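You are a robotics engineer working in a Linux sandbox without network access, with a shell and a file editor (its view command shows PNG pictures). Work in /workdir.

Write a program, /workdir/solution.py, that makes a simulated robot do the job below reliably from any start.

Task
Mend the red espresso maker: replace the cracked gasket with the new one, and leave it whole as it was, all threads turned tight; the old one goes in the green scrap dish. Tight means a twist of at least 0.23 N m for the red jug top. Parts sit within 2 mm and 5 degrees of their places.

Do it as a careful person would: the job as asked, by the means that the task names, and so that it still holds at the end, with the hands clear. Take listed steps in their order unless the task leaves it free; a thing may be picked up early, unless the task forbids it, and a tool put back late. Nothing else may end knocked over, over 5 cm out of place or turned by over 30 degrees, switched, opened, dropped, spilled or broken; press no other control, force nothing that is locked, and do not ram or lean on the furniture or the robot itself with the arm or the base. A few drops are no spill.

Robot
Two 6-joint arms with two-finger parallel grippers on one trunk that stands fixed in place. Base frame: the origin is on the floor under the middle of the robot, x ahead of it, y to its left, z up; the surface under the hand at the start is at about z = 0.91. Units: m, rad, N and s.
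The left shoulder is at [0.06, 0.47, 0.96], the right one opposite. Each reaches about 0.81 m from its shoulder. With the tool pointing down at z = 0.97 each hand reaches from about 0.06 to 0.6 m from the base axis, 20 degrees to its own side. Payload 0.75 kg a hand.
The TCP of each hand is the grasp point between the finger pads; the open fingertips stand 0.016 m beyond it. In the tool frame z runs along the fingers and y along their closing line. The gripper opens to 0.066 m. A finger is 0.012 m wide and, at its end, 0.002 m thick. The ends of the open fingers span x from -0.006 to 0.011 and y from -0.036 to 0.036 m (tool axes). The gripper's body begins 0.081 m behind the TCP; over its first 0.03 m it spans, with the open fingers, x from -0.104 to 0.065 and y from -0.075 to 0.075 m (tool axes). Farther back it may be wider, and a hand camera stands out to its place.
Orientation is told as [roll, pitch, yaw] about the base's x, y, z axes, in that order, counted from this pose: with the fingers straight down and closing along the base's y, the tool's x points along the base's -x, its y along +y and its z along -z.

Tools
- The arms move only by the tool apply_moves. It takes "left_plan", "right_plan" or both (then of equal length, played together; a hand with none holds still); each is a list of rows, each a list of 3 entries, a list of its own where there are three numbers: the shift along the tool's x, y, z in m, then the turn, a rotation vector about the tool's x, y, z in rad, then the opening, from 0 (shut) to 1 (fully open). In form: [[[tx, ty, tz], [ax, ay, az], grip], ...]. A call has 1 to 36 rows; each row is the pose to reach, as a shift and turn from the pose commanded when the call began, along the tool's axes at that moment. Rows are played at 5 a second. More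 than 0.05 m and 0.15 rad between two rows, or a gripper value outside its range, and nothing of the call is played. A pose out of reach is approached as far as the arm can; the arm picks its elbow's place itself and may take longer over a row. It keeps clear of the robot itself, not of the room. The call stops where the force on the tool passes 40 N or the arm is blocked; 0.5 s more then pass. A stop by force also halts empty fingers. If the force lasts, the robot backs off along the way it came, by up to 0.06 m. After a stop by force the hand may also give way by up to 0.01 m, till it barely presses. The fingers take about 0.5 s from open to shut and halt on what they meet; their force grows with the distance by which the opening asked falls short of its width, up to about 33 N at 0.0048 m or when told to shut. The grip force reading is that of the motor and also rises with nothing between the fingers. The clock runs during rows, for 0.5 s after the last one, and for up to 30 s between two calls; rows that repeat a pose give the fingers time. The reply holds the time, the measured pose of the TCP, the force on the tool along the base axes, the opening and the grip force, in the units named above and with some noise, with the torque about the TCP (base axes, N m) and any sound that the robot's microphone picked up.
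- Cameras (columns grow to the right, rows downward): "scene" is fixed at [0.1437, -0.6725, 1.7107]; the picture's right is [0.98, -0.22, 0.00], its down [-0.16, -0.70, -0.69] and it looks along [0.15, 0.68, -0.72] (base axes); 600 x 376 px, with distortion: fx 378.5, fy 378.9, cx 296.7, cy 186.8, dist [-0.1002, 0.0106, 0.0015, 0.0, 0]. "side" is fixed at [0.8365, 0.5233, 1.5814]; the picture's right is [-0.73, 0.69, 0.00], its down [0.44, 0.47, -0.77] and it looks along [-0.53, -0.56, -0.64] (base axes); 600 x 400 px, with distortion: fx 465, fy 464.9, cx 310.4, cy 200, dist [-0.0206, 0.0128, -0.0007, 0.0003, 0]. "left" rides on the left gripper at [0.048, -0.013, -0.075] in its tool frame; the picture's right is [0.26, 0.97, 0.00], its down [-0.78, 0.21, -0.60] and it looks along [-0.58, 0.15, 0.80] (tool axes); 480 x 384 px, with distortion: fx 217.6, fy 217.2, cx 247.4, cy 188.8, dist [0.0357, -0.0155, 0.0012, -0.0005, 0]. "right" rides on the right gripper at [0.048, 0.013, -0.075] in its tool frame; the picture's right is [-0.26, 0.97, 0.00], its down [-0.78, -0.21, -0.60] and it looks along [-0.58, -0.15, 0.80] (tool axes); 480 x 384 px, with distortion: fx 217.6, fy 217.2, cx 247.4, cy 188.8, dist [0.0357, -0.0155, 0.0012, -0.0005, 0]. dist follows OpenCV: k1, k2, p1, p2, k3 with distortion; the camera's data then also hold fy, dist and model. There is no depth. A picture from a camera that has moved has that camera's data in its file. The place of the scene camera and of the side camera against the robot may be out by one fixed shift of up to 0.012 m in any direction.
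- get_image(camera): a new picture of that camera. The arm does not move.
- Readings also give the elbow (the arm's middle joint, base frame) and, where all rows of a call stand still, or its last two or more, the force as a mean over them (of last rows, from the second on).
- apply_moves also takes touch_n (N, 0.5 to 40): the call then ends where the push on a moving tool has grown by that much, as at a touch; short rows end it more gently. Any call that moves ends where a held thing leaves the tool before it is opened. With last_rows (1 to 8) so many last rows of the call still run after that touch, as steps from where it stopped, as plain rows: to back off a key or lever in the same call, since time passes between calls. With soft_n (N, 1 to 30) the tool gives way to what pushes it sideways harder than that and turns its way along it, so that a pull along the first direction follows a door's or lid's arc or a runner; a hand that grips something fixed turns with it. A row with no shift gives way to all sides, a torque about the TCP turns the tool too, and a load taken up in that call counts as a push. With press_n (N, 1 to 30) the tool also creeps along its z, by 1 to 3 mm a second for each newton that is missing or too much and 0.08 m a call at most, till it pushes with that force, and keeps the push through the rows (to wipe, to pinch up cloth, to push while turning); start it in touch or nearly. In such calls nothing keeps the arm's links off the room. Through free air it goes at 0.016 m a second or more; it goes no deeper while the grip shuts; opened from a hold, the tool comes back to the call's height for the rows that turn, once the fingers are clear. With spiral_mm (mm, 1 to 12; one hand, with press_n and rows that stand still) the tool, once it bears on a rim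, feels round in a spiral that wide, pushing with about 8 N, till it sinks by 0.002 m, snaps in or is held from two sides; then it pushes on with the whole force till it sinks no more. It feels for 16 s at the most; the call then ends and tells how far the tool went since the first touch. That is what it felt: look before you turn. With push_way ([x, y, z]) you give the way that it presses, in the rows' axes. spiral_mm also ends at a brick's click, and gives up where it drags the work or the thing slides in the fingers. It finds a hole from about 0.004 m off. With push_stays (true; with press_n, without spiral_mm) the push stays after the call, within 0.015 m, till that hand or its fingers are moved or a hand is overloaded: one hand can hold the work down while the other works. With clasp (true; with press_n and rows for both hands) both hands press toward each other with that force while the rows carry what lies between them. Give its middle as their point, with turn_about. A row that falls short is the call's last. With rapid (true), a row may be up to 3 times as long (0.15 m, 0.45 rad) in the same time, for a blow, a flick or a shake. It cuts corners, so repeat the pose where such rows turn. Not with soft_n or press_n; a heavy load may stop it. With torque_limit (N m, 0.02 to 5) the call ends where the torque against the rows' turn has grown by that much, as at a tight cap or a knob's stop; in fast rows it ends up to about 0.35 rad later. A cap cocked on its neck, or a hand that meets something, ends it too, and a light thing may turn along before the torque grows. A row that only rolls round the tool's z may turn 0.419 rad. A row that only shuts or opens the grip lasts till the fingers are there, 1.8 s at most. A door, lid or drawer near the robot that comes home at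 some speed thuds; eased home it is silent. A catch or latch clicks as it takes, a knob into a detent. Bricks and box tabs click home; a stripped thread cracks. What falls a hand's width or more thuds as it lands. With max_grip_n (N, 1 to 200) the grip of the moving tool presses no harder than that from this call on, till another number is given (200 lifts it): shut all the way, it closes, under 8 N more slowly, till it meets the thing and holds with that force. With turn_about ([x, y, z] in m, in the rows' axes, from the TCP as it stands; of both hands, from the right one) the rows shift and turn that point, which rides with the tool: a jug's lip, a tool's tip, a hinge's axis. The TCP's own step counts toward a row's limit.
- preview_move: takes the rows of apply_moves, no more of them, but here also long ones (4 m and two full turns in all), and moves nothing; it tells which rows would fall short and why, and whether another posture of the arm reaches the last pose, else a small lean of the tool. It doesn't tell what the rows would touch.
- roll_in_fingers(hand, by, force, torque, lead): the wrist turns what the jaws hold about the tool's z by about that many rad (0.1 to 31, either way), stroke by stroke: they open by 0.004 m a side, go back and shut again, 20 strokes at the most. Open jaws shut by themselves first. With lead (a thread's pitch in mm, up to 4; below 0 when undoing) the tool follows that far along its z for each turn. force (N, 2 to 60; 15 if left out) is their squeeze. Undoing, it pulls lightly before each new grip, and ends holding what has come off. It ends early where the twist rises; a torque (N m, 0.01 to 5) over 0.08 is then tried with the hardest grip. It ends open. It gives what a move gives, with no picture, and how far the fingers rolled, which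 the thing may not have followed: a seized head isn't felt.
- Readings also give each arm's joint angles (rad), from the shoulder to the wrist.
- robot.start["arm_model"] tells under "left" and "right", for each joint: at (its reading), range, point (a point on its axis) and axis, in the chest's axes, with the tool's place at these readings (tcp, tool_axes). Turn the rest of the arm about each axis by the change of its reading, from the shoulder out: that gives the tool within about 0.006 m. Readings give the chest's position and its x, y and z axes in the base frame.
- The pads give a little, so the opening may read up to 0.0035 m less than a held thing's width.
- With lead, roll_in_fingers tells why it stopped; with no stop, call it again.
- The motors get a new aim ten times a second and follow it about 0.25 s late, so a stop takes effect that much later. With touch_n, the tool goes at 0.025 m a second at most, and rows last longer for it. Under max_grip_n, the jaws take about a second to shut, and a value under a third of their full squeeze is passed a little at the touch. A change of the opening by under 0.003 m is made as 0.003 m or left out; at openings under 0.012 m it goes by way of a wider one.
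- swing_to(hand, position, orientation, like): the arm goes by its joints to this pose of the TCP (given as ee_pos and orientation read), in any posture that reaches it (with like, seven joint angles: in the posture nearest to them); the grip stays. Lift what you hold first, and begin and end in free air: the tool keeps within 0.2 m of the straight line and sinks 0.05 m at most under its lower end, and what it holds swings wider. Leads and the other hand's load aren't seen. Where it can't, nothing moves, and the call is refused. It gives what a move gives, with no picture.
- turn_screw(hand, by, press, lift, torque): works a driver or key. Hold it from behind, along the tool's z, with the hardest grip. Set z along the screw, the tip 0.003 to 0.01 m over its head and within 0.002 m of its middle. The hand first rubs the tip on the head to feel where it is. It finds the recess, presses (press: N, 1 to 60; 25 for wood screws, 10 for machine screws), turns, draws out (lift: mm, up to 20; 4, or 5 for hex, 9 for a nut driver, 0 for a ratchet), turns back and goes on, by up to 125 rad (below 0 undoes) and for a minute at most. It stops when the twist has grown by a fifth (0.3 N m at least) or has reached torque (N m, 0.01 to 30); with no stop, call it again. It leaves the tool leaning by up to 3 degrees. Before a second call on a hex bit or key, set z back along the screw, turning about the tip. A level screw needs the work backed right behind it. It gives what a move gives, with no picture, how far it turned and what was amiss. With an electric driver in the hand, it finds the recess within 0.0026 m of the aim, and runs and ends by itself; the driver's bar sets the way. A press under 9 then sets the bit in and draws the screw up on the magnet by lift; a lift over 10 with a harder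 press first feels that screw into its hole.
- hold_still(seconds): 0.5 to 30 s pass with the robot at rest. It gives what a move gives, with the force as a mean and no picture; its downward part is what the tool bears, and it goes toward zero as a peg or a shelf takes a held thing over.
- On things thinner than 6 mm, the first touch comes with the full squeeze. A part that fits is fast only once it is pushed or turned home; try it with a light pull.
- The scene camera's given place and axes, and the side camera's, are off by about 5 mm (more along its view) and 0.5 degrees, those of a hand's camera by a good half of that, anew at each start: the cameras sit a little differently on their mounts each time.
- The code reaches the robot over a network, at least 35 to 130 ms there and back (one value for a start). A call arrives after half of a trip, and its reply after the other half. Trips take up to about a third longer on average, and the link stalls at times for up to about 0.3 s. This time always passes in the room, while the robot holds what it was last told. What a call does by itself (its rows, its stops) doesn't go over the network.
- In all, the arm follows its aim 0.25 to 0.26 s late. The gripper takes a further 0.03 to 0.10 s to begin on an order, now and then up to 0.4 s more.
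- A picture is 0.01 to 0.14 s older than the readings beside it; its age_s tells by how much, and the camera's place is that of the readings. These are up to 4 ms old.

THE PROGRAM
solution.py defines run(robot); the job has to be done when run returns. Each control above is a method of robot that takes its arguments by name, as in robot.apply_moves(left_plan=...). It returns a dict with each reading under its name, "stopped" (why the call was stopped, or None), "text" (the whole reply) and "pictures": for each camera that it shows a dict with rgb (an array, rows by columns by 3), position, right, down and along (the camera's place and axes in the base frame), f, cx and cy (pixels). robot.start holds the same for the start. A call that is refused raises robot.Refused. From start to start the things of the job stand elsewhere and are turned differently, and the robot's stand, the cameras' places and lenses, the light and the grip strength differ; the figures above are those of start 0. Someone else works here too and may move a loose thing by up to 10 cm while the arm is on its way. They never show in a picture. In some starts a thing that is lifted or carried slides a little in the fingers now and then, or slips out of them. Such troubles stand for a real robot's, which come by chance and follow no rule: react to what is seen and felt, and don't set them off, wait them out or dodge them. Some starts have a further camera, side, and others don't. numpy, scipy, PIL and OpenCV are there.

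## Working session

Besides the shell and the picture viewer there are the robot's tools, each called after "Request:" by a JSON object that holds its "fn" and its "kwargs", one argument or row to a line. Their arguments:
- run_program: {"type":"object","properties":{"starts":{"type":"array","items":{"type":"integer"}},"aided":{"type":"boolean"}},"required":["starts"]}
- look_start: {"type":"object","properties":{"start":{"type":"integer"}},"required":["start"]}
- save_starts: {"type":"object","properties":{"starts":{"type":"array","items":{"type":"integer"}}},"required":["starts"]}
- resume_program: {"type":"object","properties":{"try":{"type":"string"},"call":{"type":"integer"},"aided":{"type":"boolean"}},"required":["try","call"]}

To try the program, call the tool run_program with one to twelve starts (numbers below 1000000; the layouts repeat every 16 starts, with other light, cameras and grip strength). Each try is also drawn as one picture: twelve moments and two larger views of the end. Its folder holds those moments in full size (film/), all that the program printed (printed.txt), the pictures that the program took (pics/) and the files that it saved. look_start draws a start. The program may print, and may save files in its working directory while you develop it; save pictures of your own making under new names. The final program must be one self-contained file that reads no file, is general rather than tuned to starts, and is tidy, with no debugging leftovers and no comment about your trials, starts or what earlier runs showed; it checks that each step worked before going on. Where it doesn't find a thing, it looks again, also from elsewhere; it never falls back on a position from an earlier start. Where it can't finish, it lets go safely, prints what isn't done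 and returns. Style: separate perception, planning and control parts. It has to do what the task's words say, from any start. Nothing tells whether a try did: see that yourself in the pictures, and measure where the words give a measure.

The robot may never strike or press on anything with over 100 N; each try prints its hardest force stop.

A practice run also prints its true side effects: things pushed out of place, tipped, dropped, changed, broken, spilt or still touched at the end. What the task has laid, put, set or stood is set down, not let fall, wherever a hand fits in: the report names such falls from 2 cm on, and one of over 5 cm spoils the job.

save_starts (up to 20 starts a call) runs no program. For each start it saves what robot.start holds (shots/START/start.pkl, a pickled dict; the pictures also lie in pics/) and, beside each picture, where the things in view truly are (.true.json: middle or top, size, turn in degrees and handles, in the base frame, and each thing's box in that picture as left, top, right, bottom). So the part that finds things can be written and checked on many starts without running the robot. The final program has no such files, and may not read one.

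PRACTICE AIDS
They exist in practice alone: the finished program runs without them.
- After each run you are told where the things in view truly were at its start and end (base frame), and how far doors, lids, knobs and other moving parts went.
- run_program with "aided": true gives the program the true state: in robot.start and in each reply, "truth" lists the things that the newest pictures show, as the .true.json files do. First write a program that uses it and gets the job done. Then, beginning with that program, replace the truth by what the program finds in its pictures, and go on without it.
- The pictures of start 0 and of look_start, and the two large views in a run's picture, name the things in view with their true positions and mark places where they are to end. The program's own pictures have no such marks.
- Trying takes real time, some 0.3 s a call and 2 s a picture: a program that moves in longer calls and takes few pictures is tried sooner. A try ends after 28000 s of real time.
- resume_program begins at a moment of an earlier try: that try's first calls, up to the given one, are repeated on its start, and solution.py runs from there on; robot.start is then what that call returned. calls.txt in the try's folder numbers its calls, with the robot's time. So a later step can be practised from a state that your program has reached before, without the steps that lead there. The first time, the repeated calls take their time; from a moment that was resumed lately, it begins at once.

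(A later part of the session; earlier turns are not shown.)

```bash
cd /workdir; cat src/c_things.py
```

```text
# ----------------------------------------------------------------------------
# Perception: the things of the job
# ----------------------------------------------------------------------------

# The espresso maker's measures. The jug's frame lies where the boiler's foot is while the two are screwed together,
# with x toward the handle.
RED_PROFILE = [(0.0293 + 0.0077 * share, 0.0705 + 0.0605 * share) for share in np.linspace(0, 1, 13)] + [
    (0.0260, 0.1358), (0.0150, 0.1398)]
LID_HEIGHT, LID_RADIUS = 0.131, 0.037
KNOB_HEIGHT, KNOB_RADIUS = 0.1525, 0.008
HANDLE_LINE = np.array([[0.044, 0, 0.122], [0.050, 0, 0.122], [0.056, 0, 0.120], [0.061, 0, 0.115],
                        [0.063, 0, 0.108], [0.063, 0, 0.100], [0.063, 0, 0.092], [0.063, 0, 0.084]])
SPOUT_LINE = np.array([[-0.039, 0, 0.128], [-0.042, 0, 0.128], [-0.044, 0, 0.129], [-0.039, 0, 0.123]])


def redness(view):
    colour = view.colour
    return (colour[..., 0] - colour[..., 1:].max(2)) / (colour.sum(2) + 0.25)


def blobs(mask, least):
    """The connected parts of a mask with so many pixels or more, the largest first."""
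    count, labels, stats, _ = cv2.connectedComponentsWithStats(mask.astype(np.uint8))
    order = sorted(range(1, count), key=lambda k: -stats[k, cv2.CC_STAT_AREA])
    return [labels == k for k in order if stats[k, cv2.CC_STAT_AREA] >= least]


def pixels_of(mask):
    return np.argwhere(mask)[:, ::-1].astype(float)


def in_work_area(place):
    return 0.2 < place[0] < 0.72 and -0.5 < place[1] < 0.62


def silhouette(view, pose, profile):
    """Outline of a convex turned shape: its points in the shape's frame, their pixels and outward normals."""
    points = np.vstack([circle(radius, height, 96) for radius, height in profile])
    local = view.pose.inward(pose.outward(points))
    if local[:, 2].min() < 0.01:
        return points[:0], np.zeros((0, 2)), np.zeros((0, 2))
    flat = (local[:, :2] / local[:, 2:] * 200).astype(np.float32)
    corners = points[cv2.convexHull(flat, returnPoints=False).ravel()]
    corners = np.vstack([corners, corners[:1]])
    way = np.r_[0, np.cumsum(np.linalg.norm(np.diff(view.project(pose.outward(corners)), axis=0), axis=1))]
    marks = np.linspace(0, way[-1], 110, endpoint=False)
    points = np.stack([np.interp(marks, way, corners[:, k]) for k in range(3)], 1)
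    pixels = view.project(pose.outward(points))
    along = unit(np.roll(pixels, -1, 0) - np.roll(pixels, 1, 0))
    normals = np.c_[along[:, 1], -along[:, 0]]
    return points, pixels, normals * np.sign(((pixels - pixels.mean(0)) * normals).sum())


def fit_edges(views, guess, spread, find_edges, reaches, free_size=False):
    """Fits a thing's pose to edges. find_edges(view, pose, size, reach) gives model points, the pixels where their
    edges were found, the edges' normals and how many were sought. Gives pose, size and the share that fits."""
    spread = np.r_[np.maximum(spread, 1e-6), 0.03 if free_size else 1e-6]
    step, share = np.zeros(7), 0.0
    for reach in reaches:
        pose = guess.nudged(step[:6])
        marks = [(view,) + find_edges(view, pose, 1 + step[6], reach) for view in views]

        def misfit(scaled):
            step = scaled * spread
            pose = guess.nudged(step[:6])
            parts = [((view.project(pose.outward(points * (1 + step[6]))) - pixels) * normals).sum(1) / 0.6
                     for view, points, pixels, normals, _ in marks]
            return np.concatenate(parts + [scaled])

        if sum(len(mark[1]) for mark in marks) < 12:
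            return guess, 1.0, 0.0
        fit = least_squares(misfit, step / spread, loss="cauchy", f_scale=max(1.0, reach / 3), max_nfev=20)
        step = fit.x * spread
        share = (np.abs(fit.fun[:-7]) < 2.0).sum() / max(1, sum(mark[4] for mark in marks))
    return guess.nudged(step[:6]), 1 + step[6], float(share)


def jug_edges(view, pose, size, reach):
    points, pixels, normals = silhouette(view, pose, np.array(RED_PROFILE) * size)
    if not len(points):
        return points, pixels, normals, 0
    offset, fall, inner, outer = strongest_fall(redness(view), pixels, normals, reach, 1.5)
    pixels = pixels + offset[:, None] * normals
    beyond = pixels + 2.5 * normals
    hidden = map_coordinates(view.colour.max(2), beyond.T[::-1], order=1, mode="nearest") < 0.4
    sought = view.inside(pixels, 3) & ~hidden
    good = sought & (fall > 0.06) & (outer < 0.6 * inner)
    return points[good] / size, pixels[good], normals[good], max(int(sought.sum()), 40)


def spot_jug(view, lift=0.0):
    """Rough place of the upright jug from the red patch in one picture, or None."""
    mask = cv2.morphologyEx((redness(view) > 0.17).astype(np.uint8), cv2.MORPH_CLOSE, disc(2))
    for blob in blobs(mask, 40)[:3]:
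        middle = pixels_of(blob).mean(0)
        if view.rays(middle)[2] * (COUNTER + 0.108 + lift - view.pose.p[2]) <= 0:
            continue
        place = view.at_height(middle, 0.108 + lift)
        if in_work_area(place):
            pose = upright(place[0], place[1], lift)
            outline = silhouette(view, pose, RED_PROFILE)[1]
            if len(outline) and 0.25 < blob.sum() / cv2.contourArea(outline.astype(np.float32)) < 1.8:
                return pose
    return None


def handle_yaw(views, pose):
    """The turn of the jug about its own axis that best puts its handle on dark and its spout on red."""
    angles = np.radians(np.arange(0, 360, 2.0))
    score = np.zeros(len(angles))
    across = np.array([[0, -0.003, 0], [0, 0, 0], [0, 0.003, 0]])
    handle = (HANDLE_LINE[:, None] + across).reshape(-1, 3)
    for view in views:
        body = np.zeros(view.light.shape, np.uint8)
        outline = silhouette(view, pose, RED_PROFILE)[1]
        if not len(outline):
            continue
        cv2.fillConvexPoly(body, outline.round().astype(np.int32), 1)
        red = np.clip(redness(view) / 0.2, 0, 1)
        dark = np.clip((0.65 - view.colour.max(2)) / 0.3, 0, 1) * (1 - red)
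        fingers = finger_mask(view)
        for k, angle in enumerate(angles):
            turned = pose @ Pose([0, 0, 0], turn(UP * angle))
            for line, image, weight in ((handle, dark, 1.0), (SPOUT_LINE, red, 0.6)):
                points = turned.outward(line)
                over = view.sample(body, points) > 0
                behind = np.linalg.norm(points - view.pose.p, axis=1) > norm(pose.outward([0, 0, 0.11]) - view.pose.p)
                told = view.shows(points) & ~(view.sample(fingers, points) > 0) & ~(over & (behind | (image is red)))
                score[k] += weight * ((view.sample(image, points) - 0.5) * told).mean()
    score = np.convolve(np.r_[score[-2:], score, score[:2]], np.ones(5) / 5, "valid")
    return pose @ Pose([0, 0, 0], turn(UP * angles[score.argmax()]))


def finger_mask(view):
    """Where a hand's own fingers may stand in its picture."""
    mask = np.zeros(view.light.shape, np.uint8)
    if view.camera in HANDS:
        corners = np.array([[0.0105, 0.0, 0.018], [-0.0015, -0.0005, 0.017], [-0.0285, 0.007, -0.060],
                            [0.0175, 0.0165, -0.018], [0.0245, 0.001, -0.035], [0.0245, 0.030, -0.035],
                            [0.0245, 0.003, -0.060], [0.0245, 0.030, -0.060]])
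        for side in (-1, 1):
            local = view.mount.inward((corners + [0, view.opening / 2, 0]) * [1, side, 1])
            flat = local[:, :2] / np.maximum(local[:, 2:], 0.005) * view.focal + view.centre
            cv2.fillConvexPoly(mask, cv2.convexHull(flat.round().astype(np.int32)), 1)
        mask = cv2.dilate(mask, disc(2))
    return mask


# The filter plate's frame lies in its perforated floor.
PLATE_HOLES = np.vstack([circle(0.00383 * ring, 0.0, 6 * ring) for ring in range(1, 6)])


def plane_view(view, image, pose, half, step):
    """The image as it would look on the xy plane of a pose; rows run along its y."""
    x, y = np.meshgrid(*[np.arange(-round(half / step), round(half / step) + 1) * step] * 2)
    points = pose.outward(np.stack([x, y, np.zeros_like(x)], -1))
    pixels = view.project(points).astype(np.float32)
    flat = cv2.remap(image, pixels[..., 0], pixels[..., 1], cv2.INTER_CUBIC, borderMode=cv2.BORDER_REPLICATE)
    return flat, view.shows(points) & (cv2.remap(finger_mask(view), pixels[..., 0], pixels[..., 1], 0) == 0)


def hole_pattern(view, pose, half, step):
    grey, valid = plane_view(view, np.log(view.rgb.mean(2).astype(np.float32) + 0.1 * view.level), pose, half, step)
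    dark = cv2.GaussianBlur(grey, (0, 0), 0.0013 / step) - cv2.GaussianBlur(grey, (0, 0), 0.0004 / step)
    return np.clip(dark, -0.05, 0.12) * valid, valid


def spot_plate(view, guess, reach):
    """The filter plate's rough pose in the plane of the guess, by the pattern of its holes; None if it isn't there."""
    step = 0.0005
    pattern = hole_pattern(view, guess, reach + 0.022, step)[0]
    best = (0.0, None)
    for size in (0.96, 1.0, 1.04):
        for yaw in np.radians(np.arange(0, 60, 4.0)):
            stencil = np.zeros((89, 89), np.float32)
            for hole in PLATE_HOLES @ turn(UP * yaw).T * size / step + 44:
                cv2.circle(stencil, (int(hole[0] * 16), int(hole[1] * 16)), 14, 1.0, -1, cv2.LINE_8, 4)
            stencil = cv2.GaussianBlur(stencil, (0, 0), 1.0) - cv2.GaussianBlur(stencil, (0, 0), 2.6)
            energy = np.sqrt(cv2.blur(pattern ** 2, (70, 70))[44:-44, 44:-44].clip(0) + 0.01 ** 2) * 70 * norm(stencil)
            _, score, _, corner = cv2.minMaxLoc(cv2.matchTemplate(pattern, stencil, cv2.TM_CCORR) / energy)
            if score > best[0]:
                place = guess.outward(np.r_[(np.array(corner) + 44 - len(pattern) // 2) * step, 0])
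                best = (score, Pose(view.pose.p + (place - view.pose.p) / size, guess.R @ turn(UP * yaw)))
    spot_plate.score = best[0]
    return best[1] if best[0] > 0.35 else None


def hole_edges(view, pose, size, reach):
    """Where the holes are seen, each given twice: for its column and for its row."""
    step = 0.00025
    pattern, valid = hole_pattern(view, pose, 0.024, step)
    places = PLATE_HOLES[:, :2] * size
    window = np.stack(np.mgrid[-6:7, -6:7], -1).reshape(-1, 2) * step
    window = window[np.linalg.norm(window, axis=1) < 0.0016]
    sought = map_coordinates(valid.astype(np.uint8), places.T[::-1] / step + len(pattern) // 2, order=0) > 0
    for _ in range(3):
        around = (places[:, None] + window) / step + len(pattern) // 2
        weight = np.maximum(map_coordinates(pattern, [around[..., 1], around[..., 0]], order=1), 0) ** 2
        places = places + weight @ window / (weight.sum(1, keepdims=True) + 1e-9)
    good = sought & (weight.max(1) > 0.015 ** 2)
    pixels = view.project(pose.outward(np.c_[places, np.zeros(len(places))][good]))
    return (np.repeat(PLATE_HOLES[good], 2, 0), np.repeat(pixels, 2, 0), np.tile(2 * np.eye(2), (good.sum(), 1)),
            2 * max(int(sought.sum()), 45))


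def find_plate(view, guess, reach):
    """The filter plate's full pose, or None."""
    pose = spot_plate(view, guess, reach)
    if pose is None:
        return None
    pose, _, share = fit_edges([view], pose, np.repeat([0.005, 0.15], 3), hole_edges, (3, 3, 3))
    return pose if share > 0.6 else None


# A gasket's frame lies in its upper face.
RING_OUTER, RING_INNER, RING_THICKNESS = 0.0285, 0.0230, 0.0035


def brownness(view):
    colour = view.colour
    return 3 * (colour[..., 0] - colour[..., 2]) / (colour.sum(2) + 0.25)


def whiteness(view):
    return np.log(view.colour.min(2) + 0.15)


def spot_ring(view, image, guess, reach):
    """A gasket's rough pose in the plane of the guess: a ring that stands out in the image nearly all round."""
    step, half, sectors = 0.001, 36, 12
    flat, valid = plane_view(view, image, guess, reach + half * step, step)
    flat, valid = cv2.GaussianBlur(flat, (0, 0), 0.8), valid.astype(np.float32)
    size = len(flat) - 2 * half

    def at(source, radius, angle):
        x, y = (half + round(radius / step * along) for along in heading(angle)[:2])
        return source[y:y + size, x:x + size]

    total, count = np.zeros((size, size), np.float32), np.zeros((size, size), np.float32)
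    for angle in np.linspace(0, 2 * math.pi, 48, endpoint=False):
        inner, middle, outer = (at(flat, radius, angle) for radius in (0.019, 0.0257, 0.0325))
        shown = at(valid, 0.019, angle) * at(valid, 0.0325, angle)
        total += shown * np.clip((middle - np.maximum(inner, outer)) / 0.15, -1, 1)
        count += shown
    _, score, _, corner = cv2.minMaxLoc(cv2.GaussianBlur(total / np.maximum(count, 30), (0, 0), 0.8))
    spot_ring.score = score
    place = guess.outward(np.r_[(np.array(corner) - size // 2) * step, 0])
    return Pose(place, guess.R) if score > 0.4 else None


def circle_edges(view, image, pose, radius, outward, reach, least):
    """Edges along a circle that bounds a face, where the face's wall is turned away from the camera."""
    points = circle(radius, 0.0, 90)
    walls = points / radius * outward
    points, walls = (part[(walls * unit(pose.inward(view.pose.p) - points)).sum(1) < 0.06] for part in (points, walls))
    pixels = view.project(pose.outward(points))
    along = unit(view.project(pose.outward(points + 1e-4 * np.cross(UP, walls))) - pixels)
    normals = np.c_[along[:, 1], -along[:, 0]]
    normals *= np.sign(((view.project(pose.outward(points + 1e-4 * walls)) - pixels) * normals).sum(1))[:, None]
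    offset, fall = strongest_fall(image, pixels, normals, reach, 1.25)[:2]
    pixels = pixels + offset[:, None] * normals
    sought = view.inside(pixels, 3) & (view.sample(finger_mask(view), pose.outward(points)) == 0)
    good = sought & (fall > least)
    return points[good], pixels[good], normals[good], int(sought.sum())


def find_ring(view, shade, guess, reach, spread=(0.005, 0.005, 0.004, 0.02, 0.02, 0)):
    """A gasket's pose, or None. shade gives the image in which it stands out."""
    image = shade(view)

    def edges(view, pose, size, reach):
        both = [circle_edges(view, image, pose, radius, outward, reach, 0.06)
                for radius, outward in ((RING_OUTER, 1), (RING_INNER, -1))]
        return tuple(np.vstack(parts) for parts in list(zip(*both))[:3]) + (max(both[0][3] + both[1][3], 50),)

    pose = spot_ring(view, image, guess, reach)
    if pose is None:
        return None
    scale = view.focal[0] / norm(pose.p - view.pose.p)
    pose, _, share = fit_edges([view], pose, spread, edges, (max(2.5, 0.0025 * scale), 2.5, 2, 2))
    find_ring.share = share
    return pose if share > 0.55 else None
```

```bash
cd /workdir; cat src/d_arm.py; cat dev/hook.py; cat dev/common.py
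```

```text
# ----------------------------------------------------------------------------
# Planning: the arms' kinematics
# ----------------------------------------------------------------------------

JOINTS = [0, 1, 3, 4, 5, 6]


class Chain:
    """An arm's kinematics, from the model that the robot gives."""

    def __init__(self, start, hand):
        model = start["arm_model"][hand]
        chest = Pose(start["chest position"], squared_up(np.array(start["chest axes"]).T))
        self.zero = np.array(model["at"])[JOINTS]
        self.axes = unit(np.array(model["axis"])[JOINTS]) @ chest.R.T
        self.points = chest.outward(np.array(model["point"])[JOINTS])
        self.tool = chest @ Pose(model["tcp"], squared_up(np.array(model["tool_axes"]).T))
        self.limits = np.array(model["range"])[JOINTS]
        self.shoulder = self.points[1]

    def links(self, q):
        """The tool's pose, and each joint's axis and a point on it."""
        R, shift, axes, points = np.eye(3), np.zeros(3), [], []
        for axis, point, angle in zip(self.axes, self.points, q - self.zero):
            axes.append(R @ axis)
            points.append(R @ point + shift)
            r = turn(axis * angle)
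            shift = shift + R @ (point - r @ point)
            R = R @ r
        return Pose(shift, R) @ self.tool, np.array(axes), np.array(points)

    def pose(self, q):
        return self.links(q)[0]

    def jacobian(self, q):
        pose, axes, points = self.links(q)
        return pose, np.vstack([np.cross(axes, pose.p - points).T, axes.T])

    def solve(self, goal, q):
        """Joint angles near q for a pose, and by how much they miss it."""
        q, weight = np.array(q, float), np.repeat([1.0, 0.2], 3)
        for _ in range(60):
            pose, jacobian = self.jacobian(q)
            miss, jacobian = pose.step_to(goal) * weight, jacobian * weight[:, None]
            if norm(miss) < 2e-6:
                break
            step = np.linalg.solve(jacobian.T @ jacobian + 2e-5 * np.eye(6), jacobian.T @ miss)
            q = np.clip(q + step * min(1, 0.3 / (np.abs(step).max() + 1e-12)), self.limits[:, 0], self.limits[:, 1])
        return q, norm(miss)

    def load(self, q):
        """The lever of the arm's own weight at each joint, roughly, in m."""
        pose, axes, points = self.links(q)
        masses = ((1, (points[1] + points[2]) / 2, 0.25), (2, points[3], 0.3), (4, pose.outward([0, 0, -0.11]), 0.45))
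        lever = np.zeros(6)
        for last, centre, share in masses:
            lever[:last + 1] -= share * np.cross(axes[:last + 1], centre - points[:last + 1])[:, 2]
        return lever


JOINT_SCATTER = np.array([0.0010, 0.0013, 0.0022, 0.0016, 0.0022, 0.0014])


def best_joint_step(effect, miss):
    """A joint that is moved at all lands with some scatter, so only those move that are worth it."""
    options = []
    for code in range(1, 64):
        used = np.array([bool(code >> k & 1) for k in range(6)])
        step = np.zeros(6)
        step[used] = np.linalg.solve(effect[:, used].T @ effect[:, used] + np.eye(used.sum()) / 0.05 ** 2,
                                     effect[:, used].T @ miss)
        left = miss - effect @ step
        cost = (left ** 2).sum() + ((effect * JOINT_SCATTER * used) ** 2).sum() + norm(step / 0.05) ** 2
        options.append((max(np.abs(left).max(), 0.7), float(cost), code, step))
    return min(options)[3]


# ----------------------------------------------------------------------------
# Control: one arm
# ----------------------------------------------------------------------------

class Link:
    """The robot, with its latest readings."""

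    def __init__(self, robot):
        self.robot = robot
        self.readings = robot.start

    def call(self, name, **arguments):
        reply = getattr(self.robot, name)(**arguments)
        if "left_ee_pos" in reply:
            self.readings = reply
        return reply

    def view(self, camera):
        return View(camera, self.call("get_image", camera=camera)["pictures"][camera])


class Arm:
    """Moves a hand to true poses. The joints' zero errors are learned from located pictures, and the friction's
    dead band is made up for in the commands."""

    def __init__(self, link, hand, counter):
        self.link, self.hand, self.counter = link, hand, counter
        start = link.robot.start
        self.chain = Chain(start, hand)
        self.nominal_mount = self.chain.tool.inverse() @ View(hand, start["pictures"][hand]).told
        self.mount = self.nominal_mount
        self.forget()
        self.command = self.read_q()
        self.grip = min(1.0, self.opening / FULL_OPENING)
        self.goal = None
        self.stickiness = np.full((2, 6), 0.85)

    # What is known about the arm

    def reading(self, name):
        return self.link.readings[f"{self.hand}_{name}"]

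    @property
    def opening(self):
        return float(self.reading("opening"))

    def read_q(self):
        """The joint angles, whose readings come in coarse steps, refined by the reading of the tool's pose."""
        q = np.array(self.reading("joint angles"))[JOINTS]
        pose, jacobian = self.chain.jacobian(q)
        miss = pose.step_to(Pose(self.reading("ee_pos"), tool_axes(*self.reading("orientation"))))
        noise = np.diag(np.repeat([0.2, 2.5], 3) ** 2)
        return q + jacobian.T @ np.linalg.solve(jacobian @ jacobian.T + noise, miss)

    def forget(self):
        self.errors = np.zeros(9)
        self.doubt = np.diag(np.r_[0.02, 0.02, 0.03, 0.06, 0.04, 0.04, 0.008, 0.008, 0.004] ** 2)
        self.learned_at = None

    def pose_at(self, q):
        return self.chain.pose(q + self.errors[:6]).shifted(self.errors[6:])

    @property
    def pose(self):
        return self.pose_at(self.read_q())

    def q_for(self, goal, near=None):
        near = self.read_q() if near is None else near
        q, miss = self.chain.solve(goal.shifted(-self.errors[6:]), near + self.errors[:6])
        return q - self.errors[:6], miss

    def learn(self, view):
        """Kalman step on the joints' zero errors and the arm's place in the map."""
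        if self.learned_at is not None:
            moved = np.minimum(np.abs(view.q - self.learned_at), 0.3) + 0.01
            self.doubt = self.doubt + np.diag(np.r_[moved * 0.02 ** 2, [moved.max() * 0.001 ** 2] * 3])
        self.learned_at = view.q
        seen = view.pose @ self.mount.inverse()
        before = self.errors
        for _ in range(2):
            jacobian = np.c_[self.chain.jacobian(view.q + self.errors[:6])[1], np.eye(6)[:, :3]]
            miss = self.pose_at(view.q).step_to(seen) + jacobian @ (self.errors - before)
            noise = np.diag(np.repeat([0.0002, 0.001], 3) ** 2)
            gain = self.doubt @ jacobian.T @ np.linalg.inv(jacobian @ self.doubt @ jacobian.T + noise)
            self.errors = before + gain @ miss
        self.doubt = (np.eye(9) - gain @ jacobian) @ self.doubt

    def look(self):
        """A picture from this hand, located on the counter if that can be done."""
        view = self.link.view(self.hand)
        view.q, view.opening, view.mount = self.read_q(), self.opening, self.mount
        view.pose = self.pose @ self.mount
        if self.counter.locate(view, wide=self.learned_at is None):
            self.learn(view)
        return view

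    # Moves

    def sag_and_band(self, q):
        lever = self.chain.load(q)
        sag = lever * [0, 0.07, 0.027, 0, 0, 0]
        band = np.array([0.003, 0.004, 0.004, 0.004, 0.005, 0.005]) + np.abs(lever) * [0, 0.055, 0.025, 0, 0, 0]
        return sag, band

    def _rows(self, commands, grip):
        base = self.chain.pose(self.command).inverse()
        steps = [base @ self.chain.pose(q) for q in commands]
        return [[step.p.tolist(), turn_of(step.R).tolist(), float(grip)] for step in steps]

    def play(self, commands, grip=None, **options):
        """Sends joint commands as rows; tells why the call was stopped, if it was."""
        self.grip = self.grip if grip is None else grip
        for first in range(0, len(commands), 36):
            part = commands[first:first + 36]
            reply = self.link.call("apply_moves", **{f"{self.hand}_plan": self._rows(part, self.grip)}, **options)
            self.command = part[-1]
            if reply["stopped"]:
                self.swing(self.read_q())
                return reply["stopped"]
        return None

    def _spaced(self, commands, stride=0.04, twist=0.12):
        """The commands with more put between them where a row would be too long."""
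        spaced, last = [], self.command
        for q in commands:
            step = self.chain.pose(last).step_to(self.chain.pose(q))
            count = max(1, math.ceil(max(norm(step[:3]) / stride, norm(step[3:]) / twist, np.abs(q - last).max() / 0.3)))
            spaced += [last + (q - last) * k / count for k in range(1, count + 1)]
            last = q
        return spaced

    def _led(self, path):
        """Commands that bring the joints along a path in spite of sag and friction."""
        commands, at = [], self.read_q()
        for q in path:
            sag, band = self.sag_and_band(q)
            commands.append(q - sag + band * np.clip((q - at) / 0.003, -1, 1))
            at = np.where(np.abs(q - at) > 0.003, q, at)
        return commands

    def line(self, goal, stride=0.025, twist=0.1):
        """Joint path along a straight line to a pose."""
        here, q, path = self.pose, self.read_q(), []
        step = here.step_to(goal)
        count = max(1, math.ceil(max(norm(step[:3]) / stride, norm(step[3:]) / twist)))
        for k in range(1, count + 1):
            q, miss = self.q_for(here.nudged(step * k / count), q)
            if miss > 0.002:
                raise Trouble(f"the {self.hand} arm does not reach")
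            path.append(q)
        return path

    def move(self, goal, stride=0.025, twist=0.1, grip=None, **options):
        self.goal = goal
        commands = self._spaced(self._led(self.line(goal, stride, twist)))
        return self.play(commands + commands[-1:], grip, **options)

    def swing(self, q):
        """Goes by the joints to these angles; this also fixes the commanded pose anew."""
        self._swing(self._led([q])[0])

    def _swing(self, command):
        pose = self.chain.pose(command)
        orientation = Rotation.from_matrix(pose.R @ TOOL_DOWN).as_euler("xyz")
        self.link.call("swing_to", hand=self.hand, position=pose.p.tolist(), orientation=orientation.tolist(),
                       like=np.insert(command, 2, 0.0).tolist())
        self.command = command

    def relax(self, grip=None, rows=1, **options):
        """Commands the place where the arm is, so that it neither creeps nor pushes."""
        q = self.read_q()
        return self.play(self._spaced([q - self.sag_and_band(q)[0]]) + [q - self.sag_and_band(q)[0]] * (rows - 1), grip, **options)

    def miss(self, goal):
        """The step from the tool to a goal, along and about the goal's own axes."""
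        return (self.pose.step_to(goal).reshape(2, 3) @ goal.R).ravel()

    def settle(self, goal, slack, tries=20):
        """Fine positioning in free air, till the miss is within the slack on each of the tool's axes."""
        self.goal = goal
        for attempt in range(tries):
            q, miss = self.read_q(), self.miss(goal) / slack
            if np.abs(miss).max() < 1:
                if attempt:
                    return True
                self.relax()
                continue
            effect = np.kron(np.eye(2), goal.R.T) @ self.chain.jacobian(q + self.errors[:6])[1] / slack[:, None]
            step = best_joint_step(effect, miss)
            way, driven = np.sign(step), np.flatnonzero(step)
            sag, band = self.sag_and_band(q)
            edges = (way > 0).astype(int), np.arange(6)
            rest = q + step - sag
            drive = self._spaced([rest + way * band * self.stickiness[edges]])
            if self.play(drive + drive[-1:] * 3 + [rest]):
                return False
            short = (q + step - self.read_q()) * way + 0.002 * (np.abs(self.read_q() - q) < 0.3 * np.abs(step))
            self.stickiness[edges] = np.clip(self.stickiness[edges] + 0.3 * np.isin(range(6), driven) * short / band, 0.4, 1.6)
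        return False



import pickle, time, glob
np.set_printoptions(suppress=True, linewidth=200, precision=4)
class Logged:
    def __init__(s, robot, resume=None):
        s.r = robot; s.start = robot.start; s.Refused = robot.Refused; s.log = []; s.old = []
        if resume:
            s.start, log = pickle.load(open(sorted(glob.glob('/workdir/runs/%s*' % resume[0]))[0] + '/log.pkl', 'rb'))
            s.old = log[:resume[1]]
        s.truth = s.start.get('truth')
    @property
    def replaying(s): return len(s.log) < len(s.old)
    def __getattr__(s, name):
        def f(**k):
            if s.replaying:
                n, k0, r = s.old[len(s.log)]
                assert n == name and k0.get('camera') == k.get('camera'), ('replay differs', len(s.log), n, name)
                if len(s.log) == len(s.old) - 1: print('=== RESUMED')
            else:
                r = getattr(s.r, name)(**k)
            s.log.append((name, k, r))
            if r.get('truth'): s.truth = r['truth']
            return r
        return f
    def dump(s, extra=None):
        pickle.dump((s.start, s.log), open('log.pkl', 'wb'))
        if extra is not None: pickle.dump(extra, open('extra.pkl', 'wb'))
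    def tr(s, *names):
        for t in s.truth or []:
            if any(n in t['name'] for n in names or ('boiler', 'gasket', 'jug', 'funnel', 'basket', 'filter', 'plate')):
                print('      truth', t['name'], t.get('centre'), t.get('yaw'), t.get('tilt'), t.get('foot_top_z'), t.get('size'))
def fmt(step): return '%s mm %s deg' % ((step[:3] * 1000).round(1), np.degrees(step[3:]).round(2))
def fpose(P): return '%s tilt %.1f yaw %.1f' % ((P.p * 1000).round(1), math.degrees(P.tilt), math.degrees(P.yaw))
def run(robot):
    robot = Logged(robot, globals().get("RESUME")); seen = []
    try: explore(robot, seen)
    finally: robot.dump([(v.camera, v.pose.p, v.pose.R, v.located) for v in seen])

def rep(arm, tag, goal=None):
    q = arm.read_q()
    print(tag, arm.hand, 'n', len(arm.link.robot.log), 't', arm.link.readings['clock'], 'q', q.round(2), 'dq', ((q - arm.command) * 1000).round(0), '' if goal is None else fmt(goal.step_to(arm.pose)), 'F', arm.reading('force'), 'T', arm.reading('torque'), 'o', arm.opening, arm.reading('grasp_force'), arm.link.readings['stopped'])

def survey(robot, seen):
    link = Link(robot); cm = CounterMap()
    arms = {h: Arm(link, h, cm) for h in HANDS}
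    L, R = arms['left'], arms['right']
    scene = View('scene', robot.start['pictures']['scene']); cm.add(scene); seen.append(scene)
    jug = spot_jug(scene); print('jug', fpose(jug))
    views = {h: [] for h in HANDS}
    for arm, places in ((L, [(0.33, 0.38, 1.15, -0.3), (0.34, 0.20, 1.15, -0.7)]), (R, [(0.32, -0.25, 1.15, 0.7), (0.30, -0.08, 1.15, 1.0)])):
        for x, y, z, yaw in places:
            goal = Pose([x, y, z], tool_axes(0, 0, yaw))
            arm.swing(arm.q_for(goal)[0]); rep(arm, 'swing', goal)
            v = arm.look(); seen.append(v); print('  located', v.located, v.matches, fmt(v.told.step_to(v.pose)))
            views[arm.hand].append(v)
            if v.located: cm.add(v)
        arm.mount = fit_mount(arm.nominal_mount, views[arm.hand]); print('mount', fmt(arm.nominal_mount.step_to(arm.mount)))
        for v in views[arm.hand]: v.mount = arm.mount
    cm.adjust()
    vs = [v for v in cm.views if v.camera in HANDS]
    jug, size, share = fit_edges(vs, jug, [.03, .03, 0, 0, 0, 0], jug_edges, (25, 15, 8, 4, 3), True); print('jug', fpose(jug), size, share)
    cm.rescale(jug.p, 1 / size)
    jug = handle_yaw(vs, jug); print('jug', fpose(jug))
    for arm in arms.values():
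        arm.forget()
        for v in views[arm.hand]: arm.learn(v)
        print('errors', np.degrees(arm.errors[:6]).round(2), (arm.errors[6:] * 1000).round(1))
    return link, cm, L, R, jug


STIFF = np.array([125, 280, 250, 95, 90, 11.0])
def rejoin(robot, seen):
    link, cm, L, R, jug = survey(robot, seen)
    assert not robot.replaying
    link.readings = robot.r.start
    for arm in (L, R):
        arm.grip = 0.0 if arm.reading('grasp_force') > 1.5 else min(1, arm.opening / FULL_OPENING)
        q = arm.read_q(); arm.swing(q)
    def look(arm, *names):
        before = arm.pose; v = arm.look(); seen.append(v); print('  located', v.located, v.matches, 'surprise', fmt(before.step_to(arm.pose)))
        if names: robot.tr(*names)
        return v
    return link, cm, L, R, look
```

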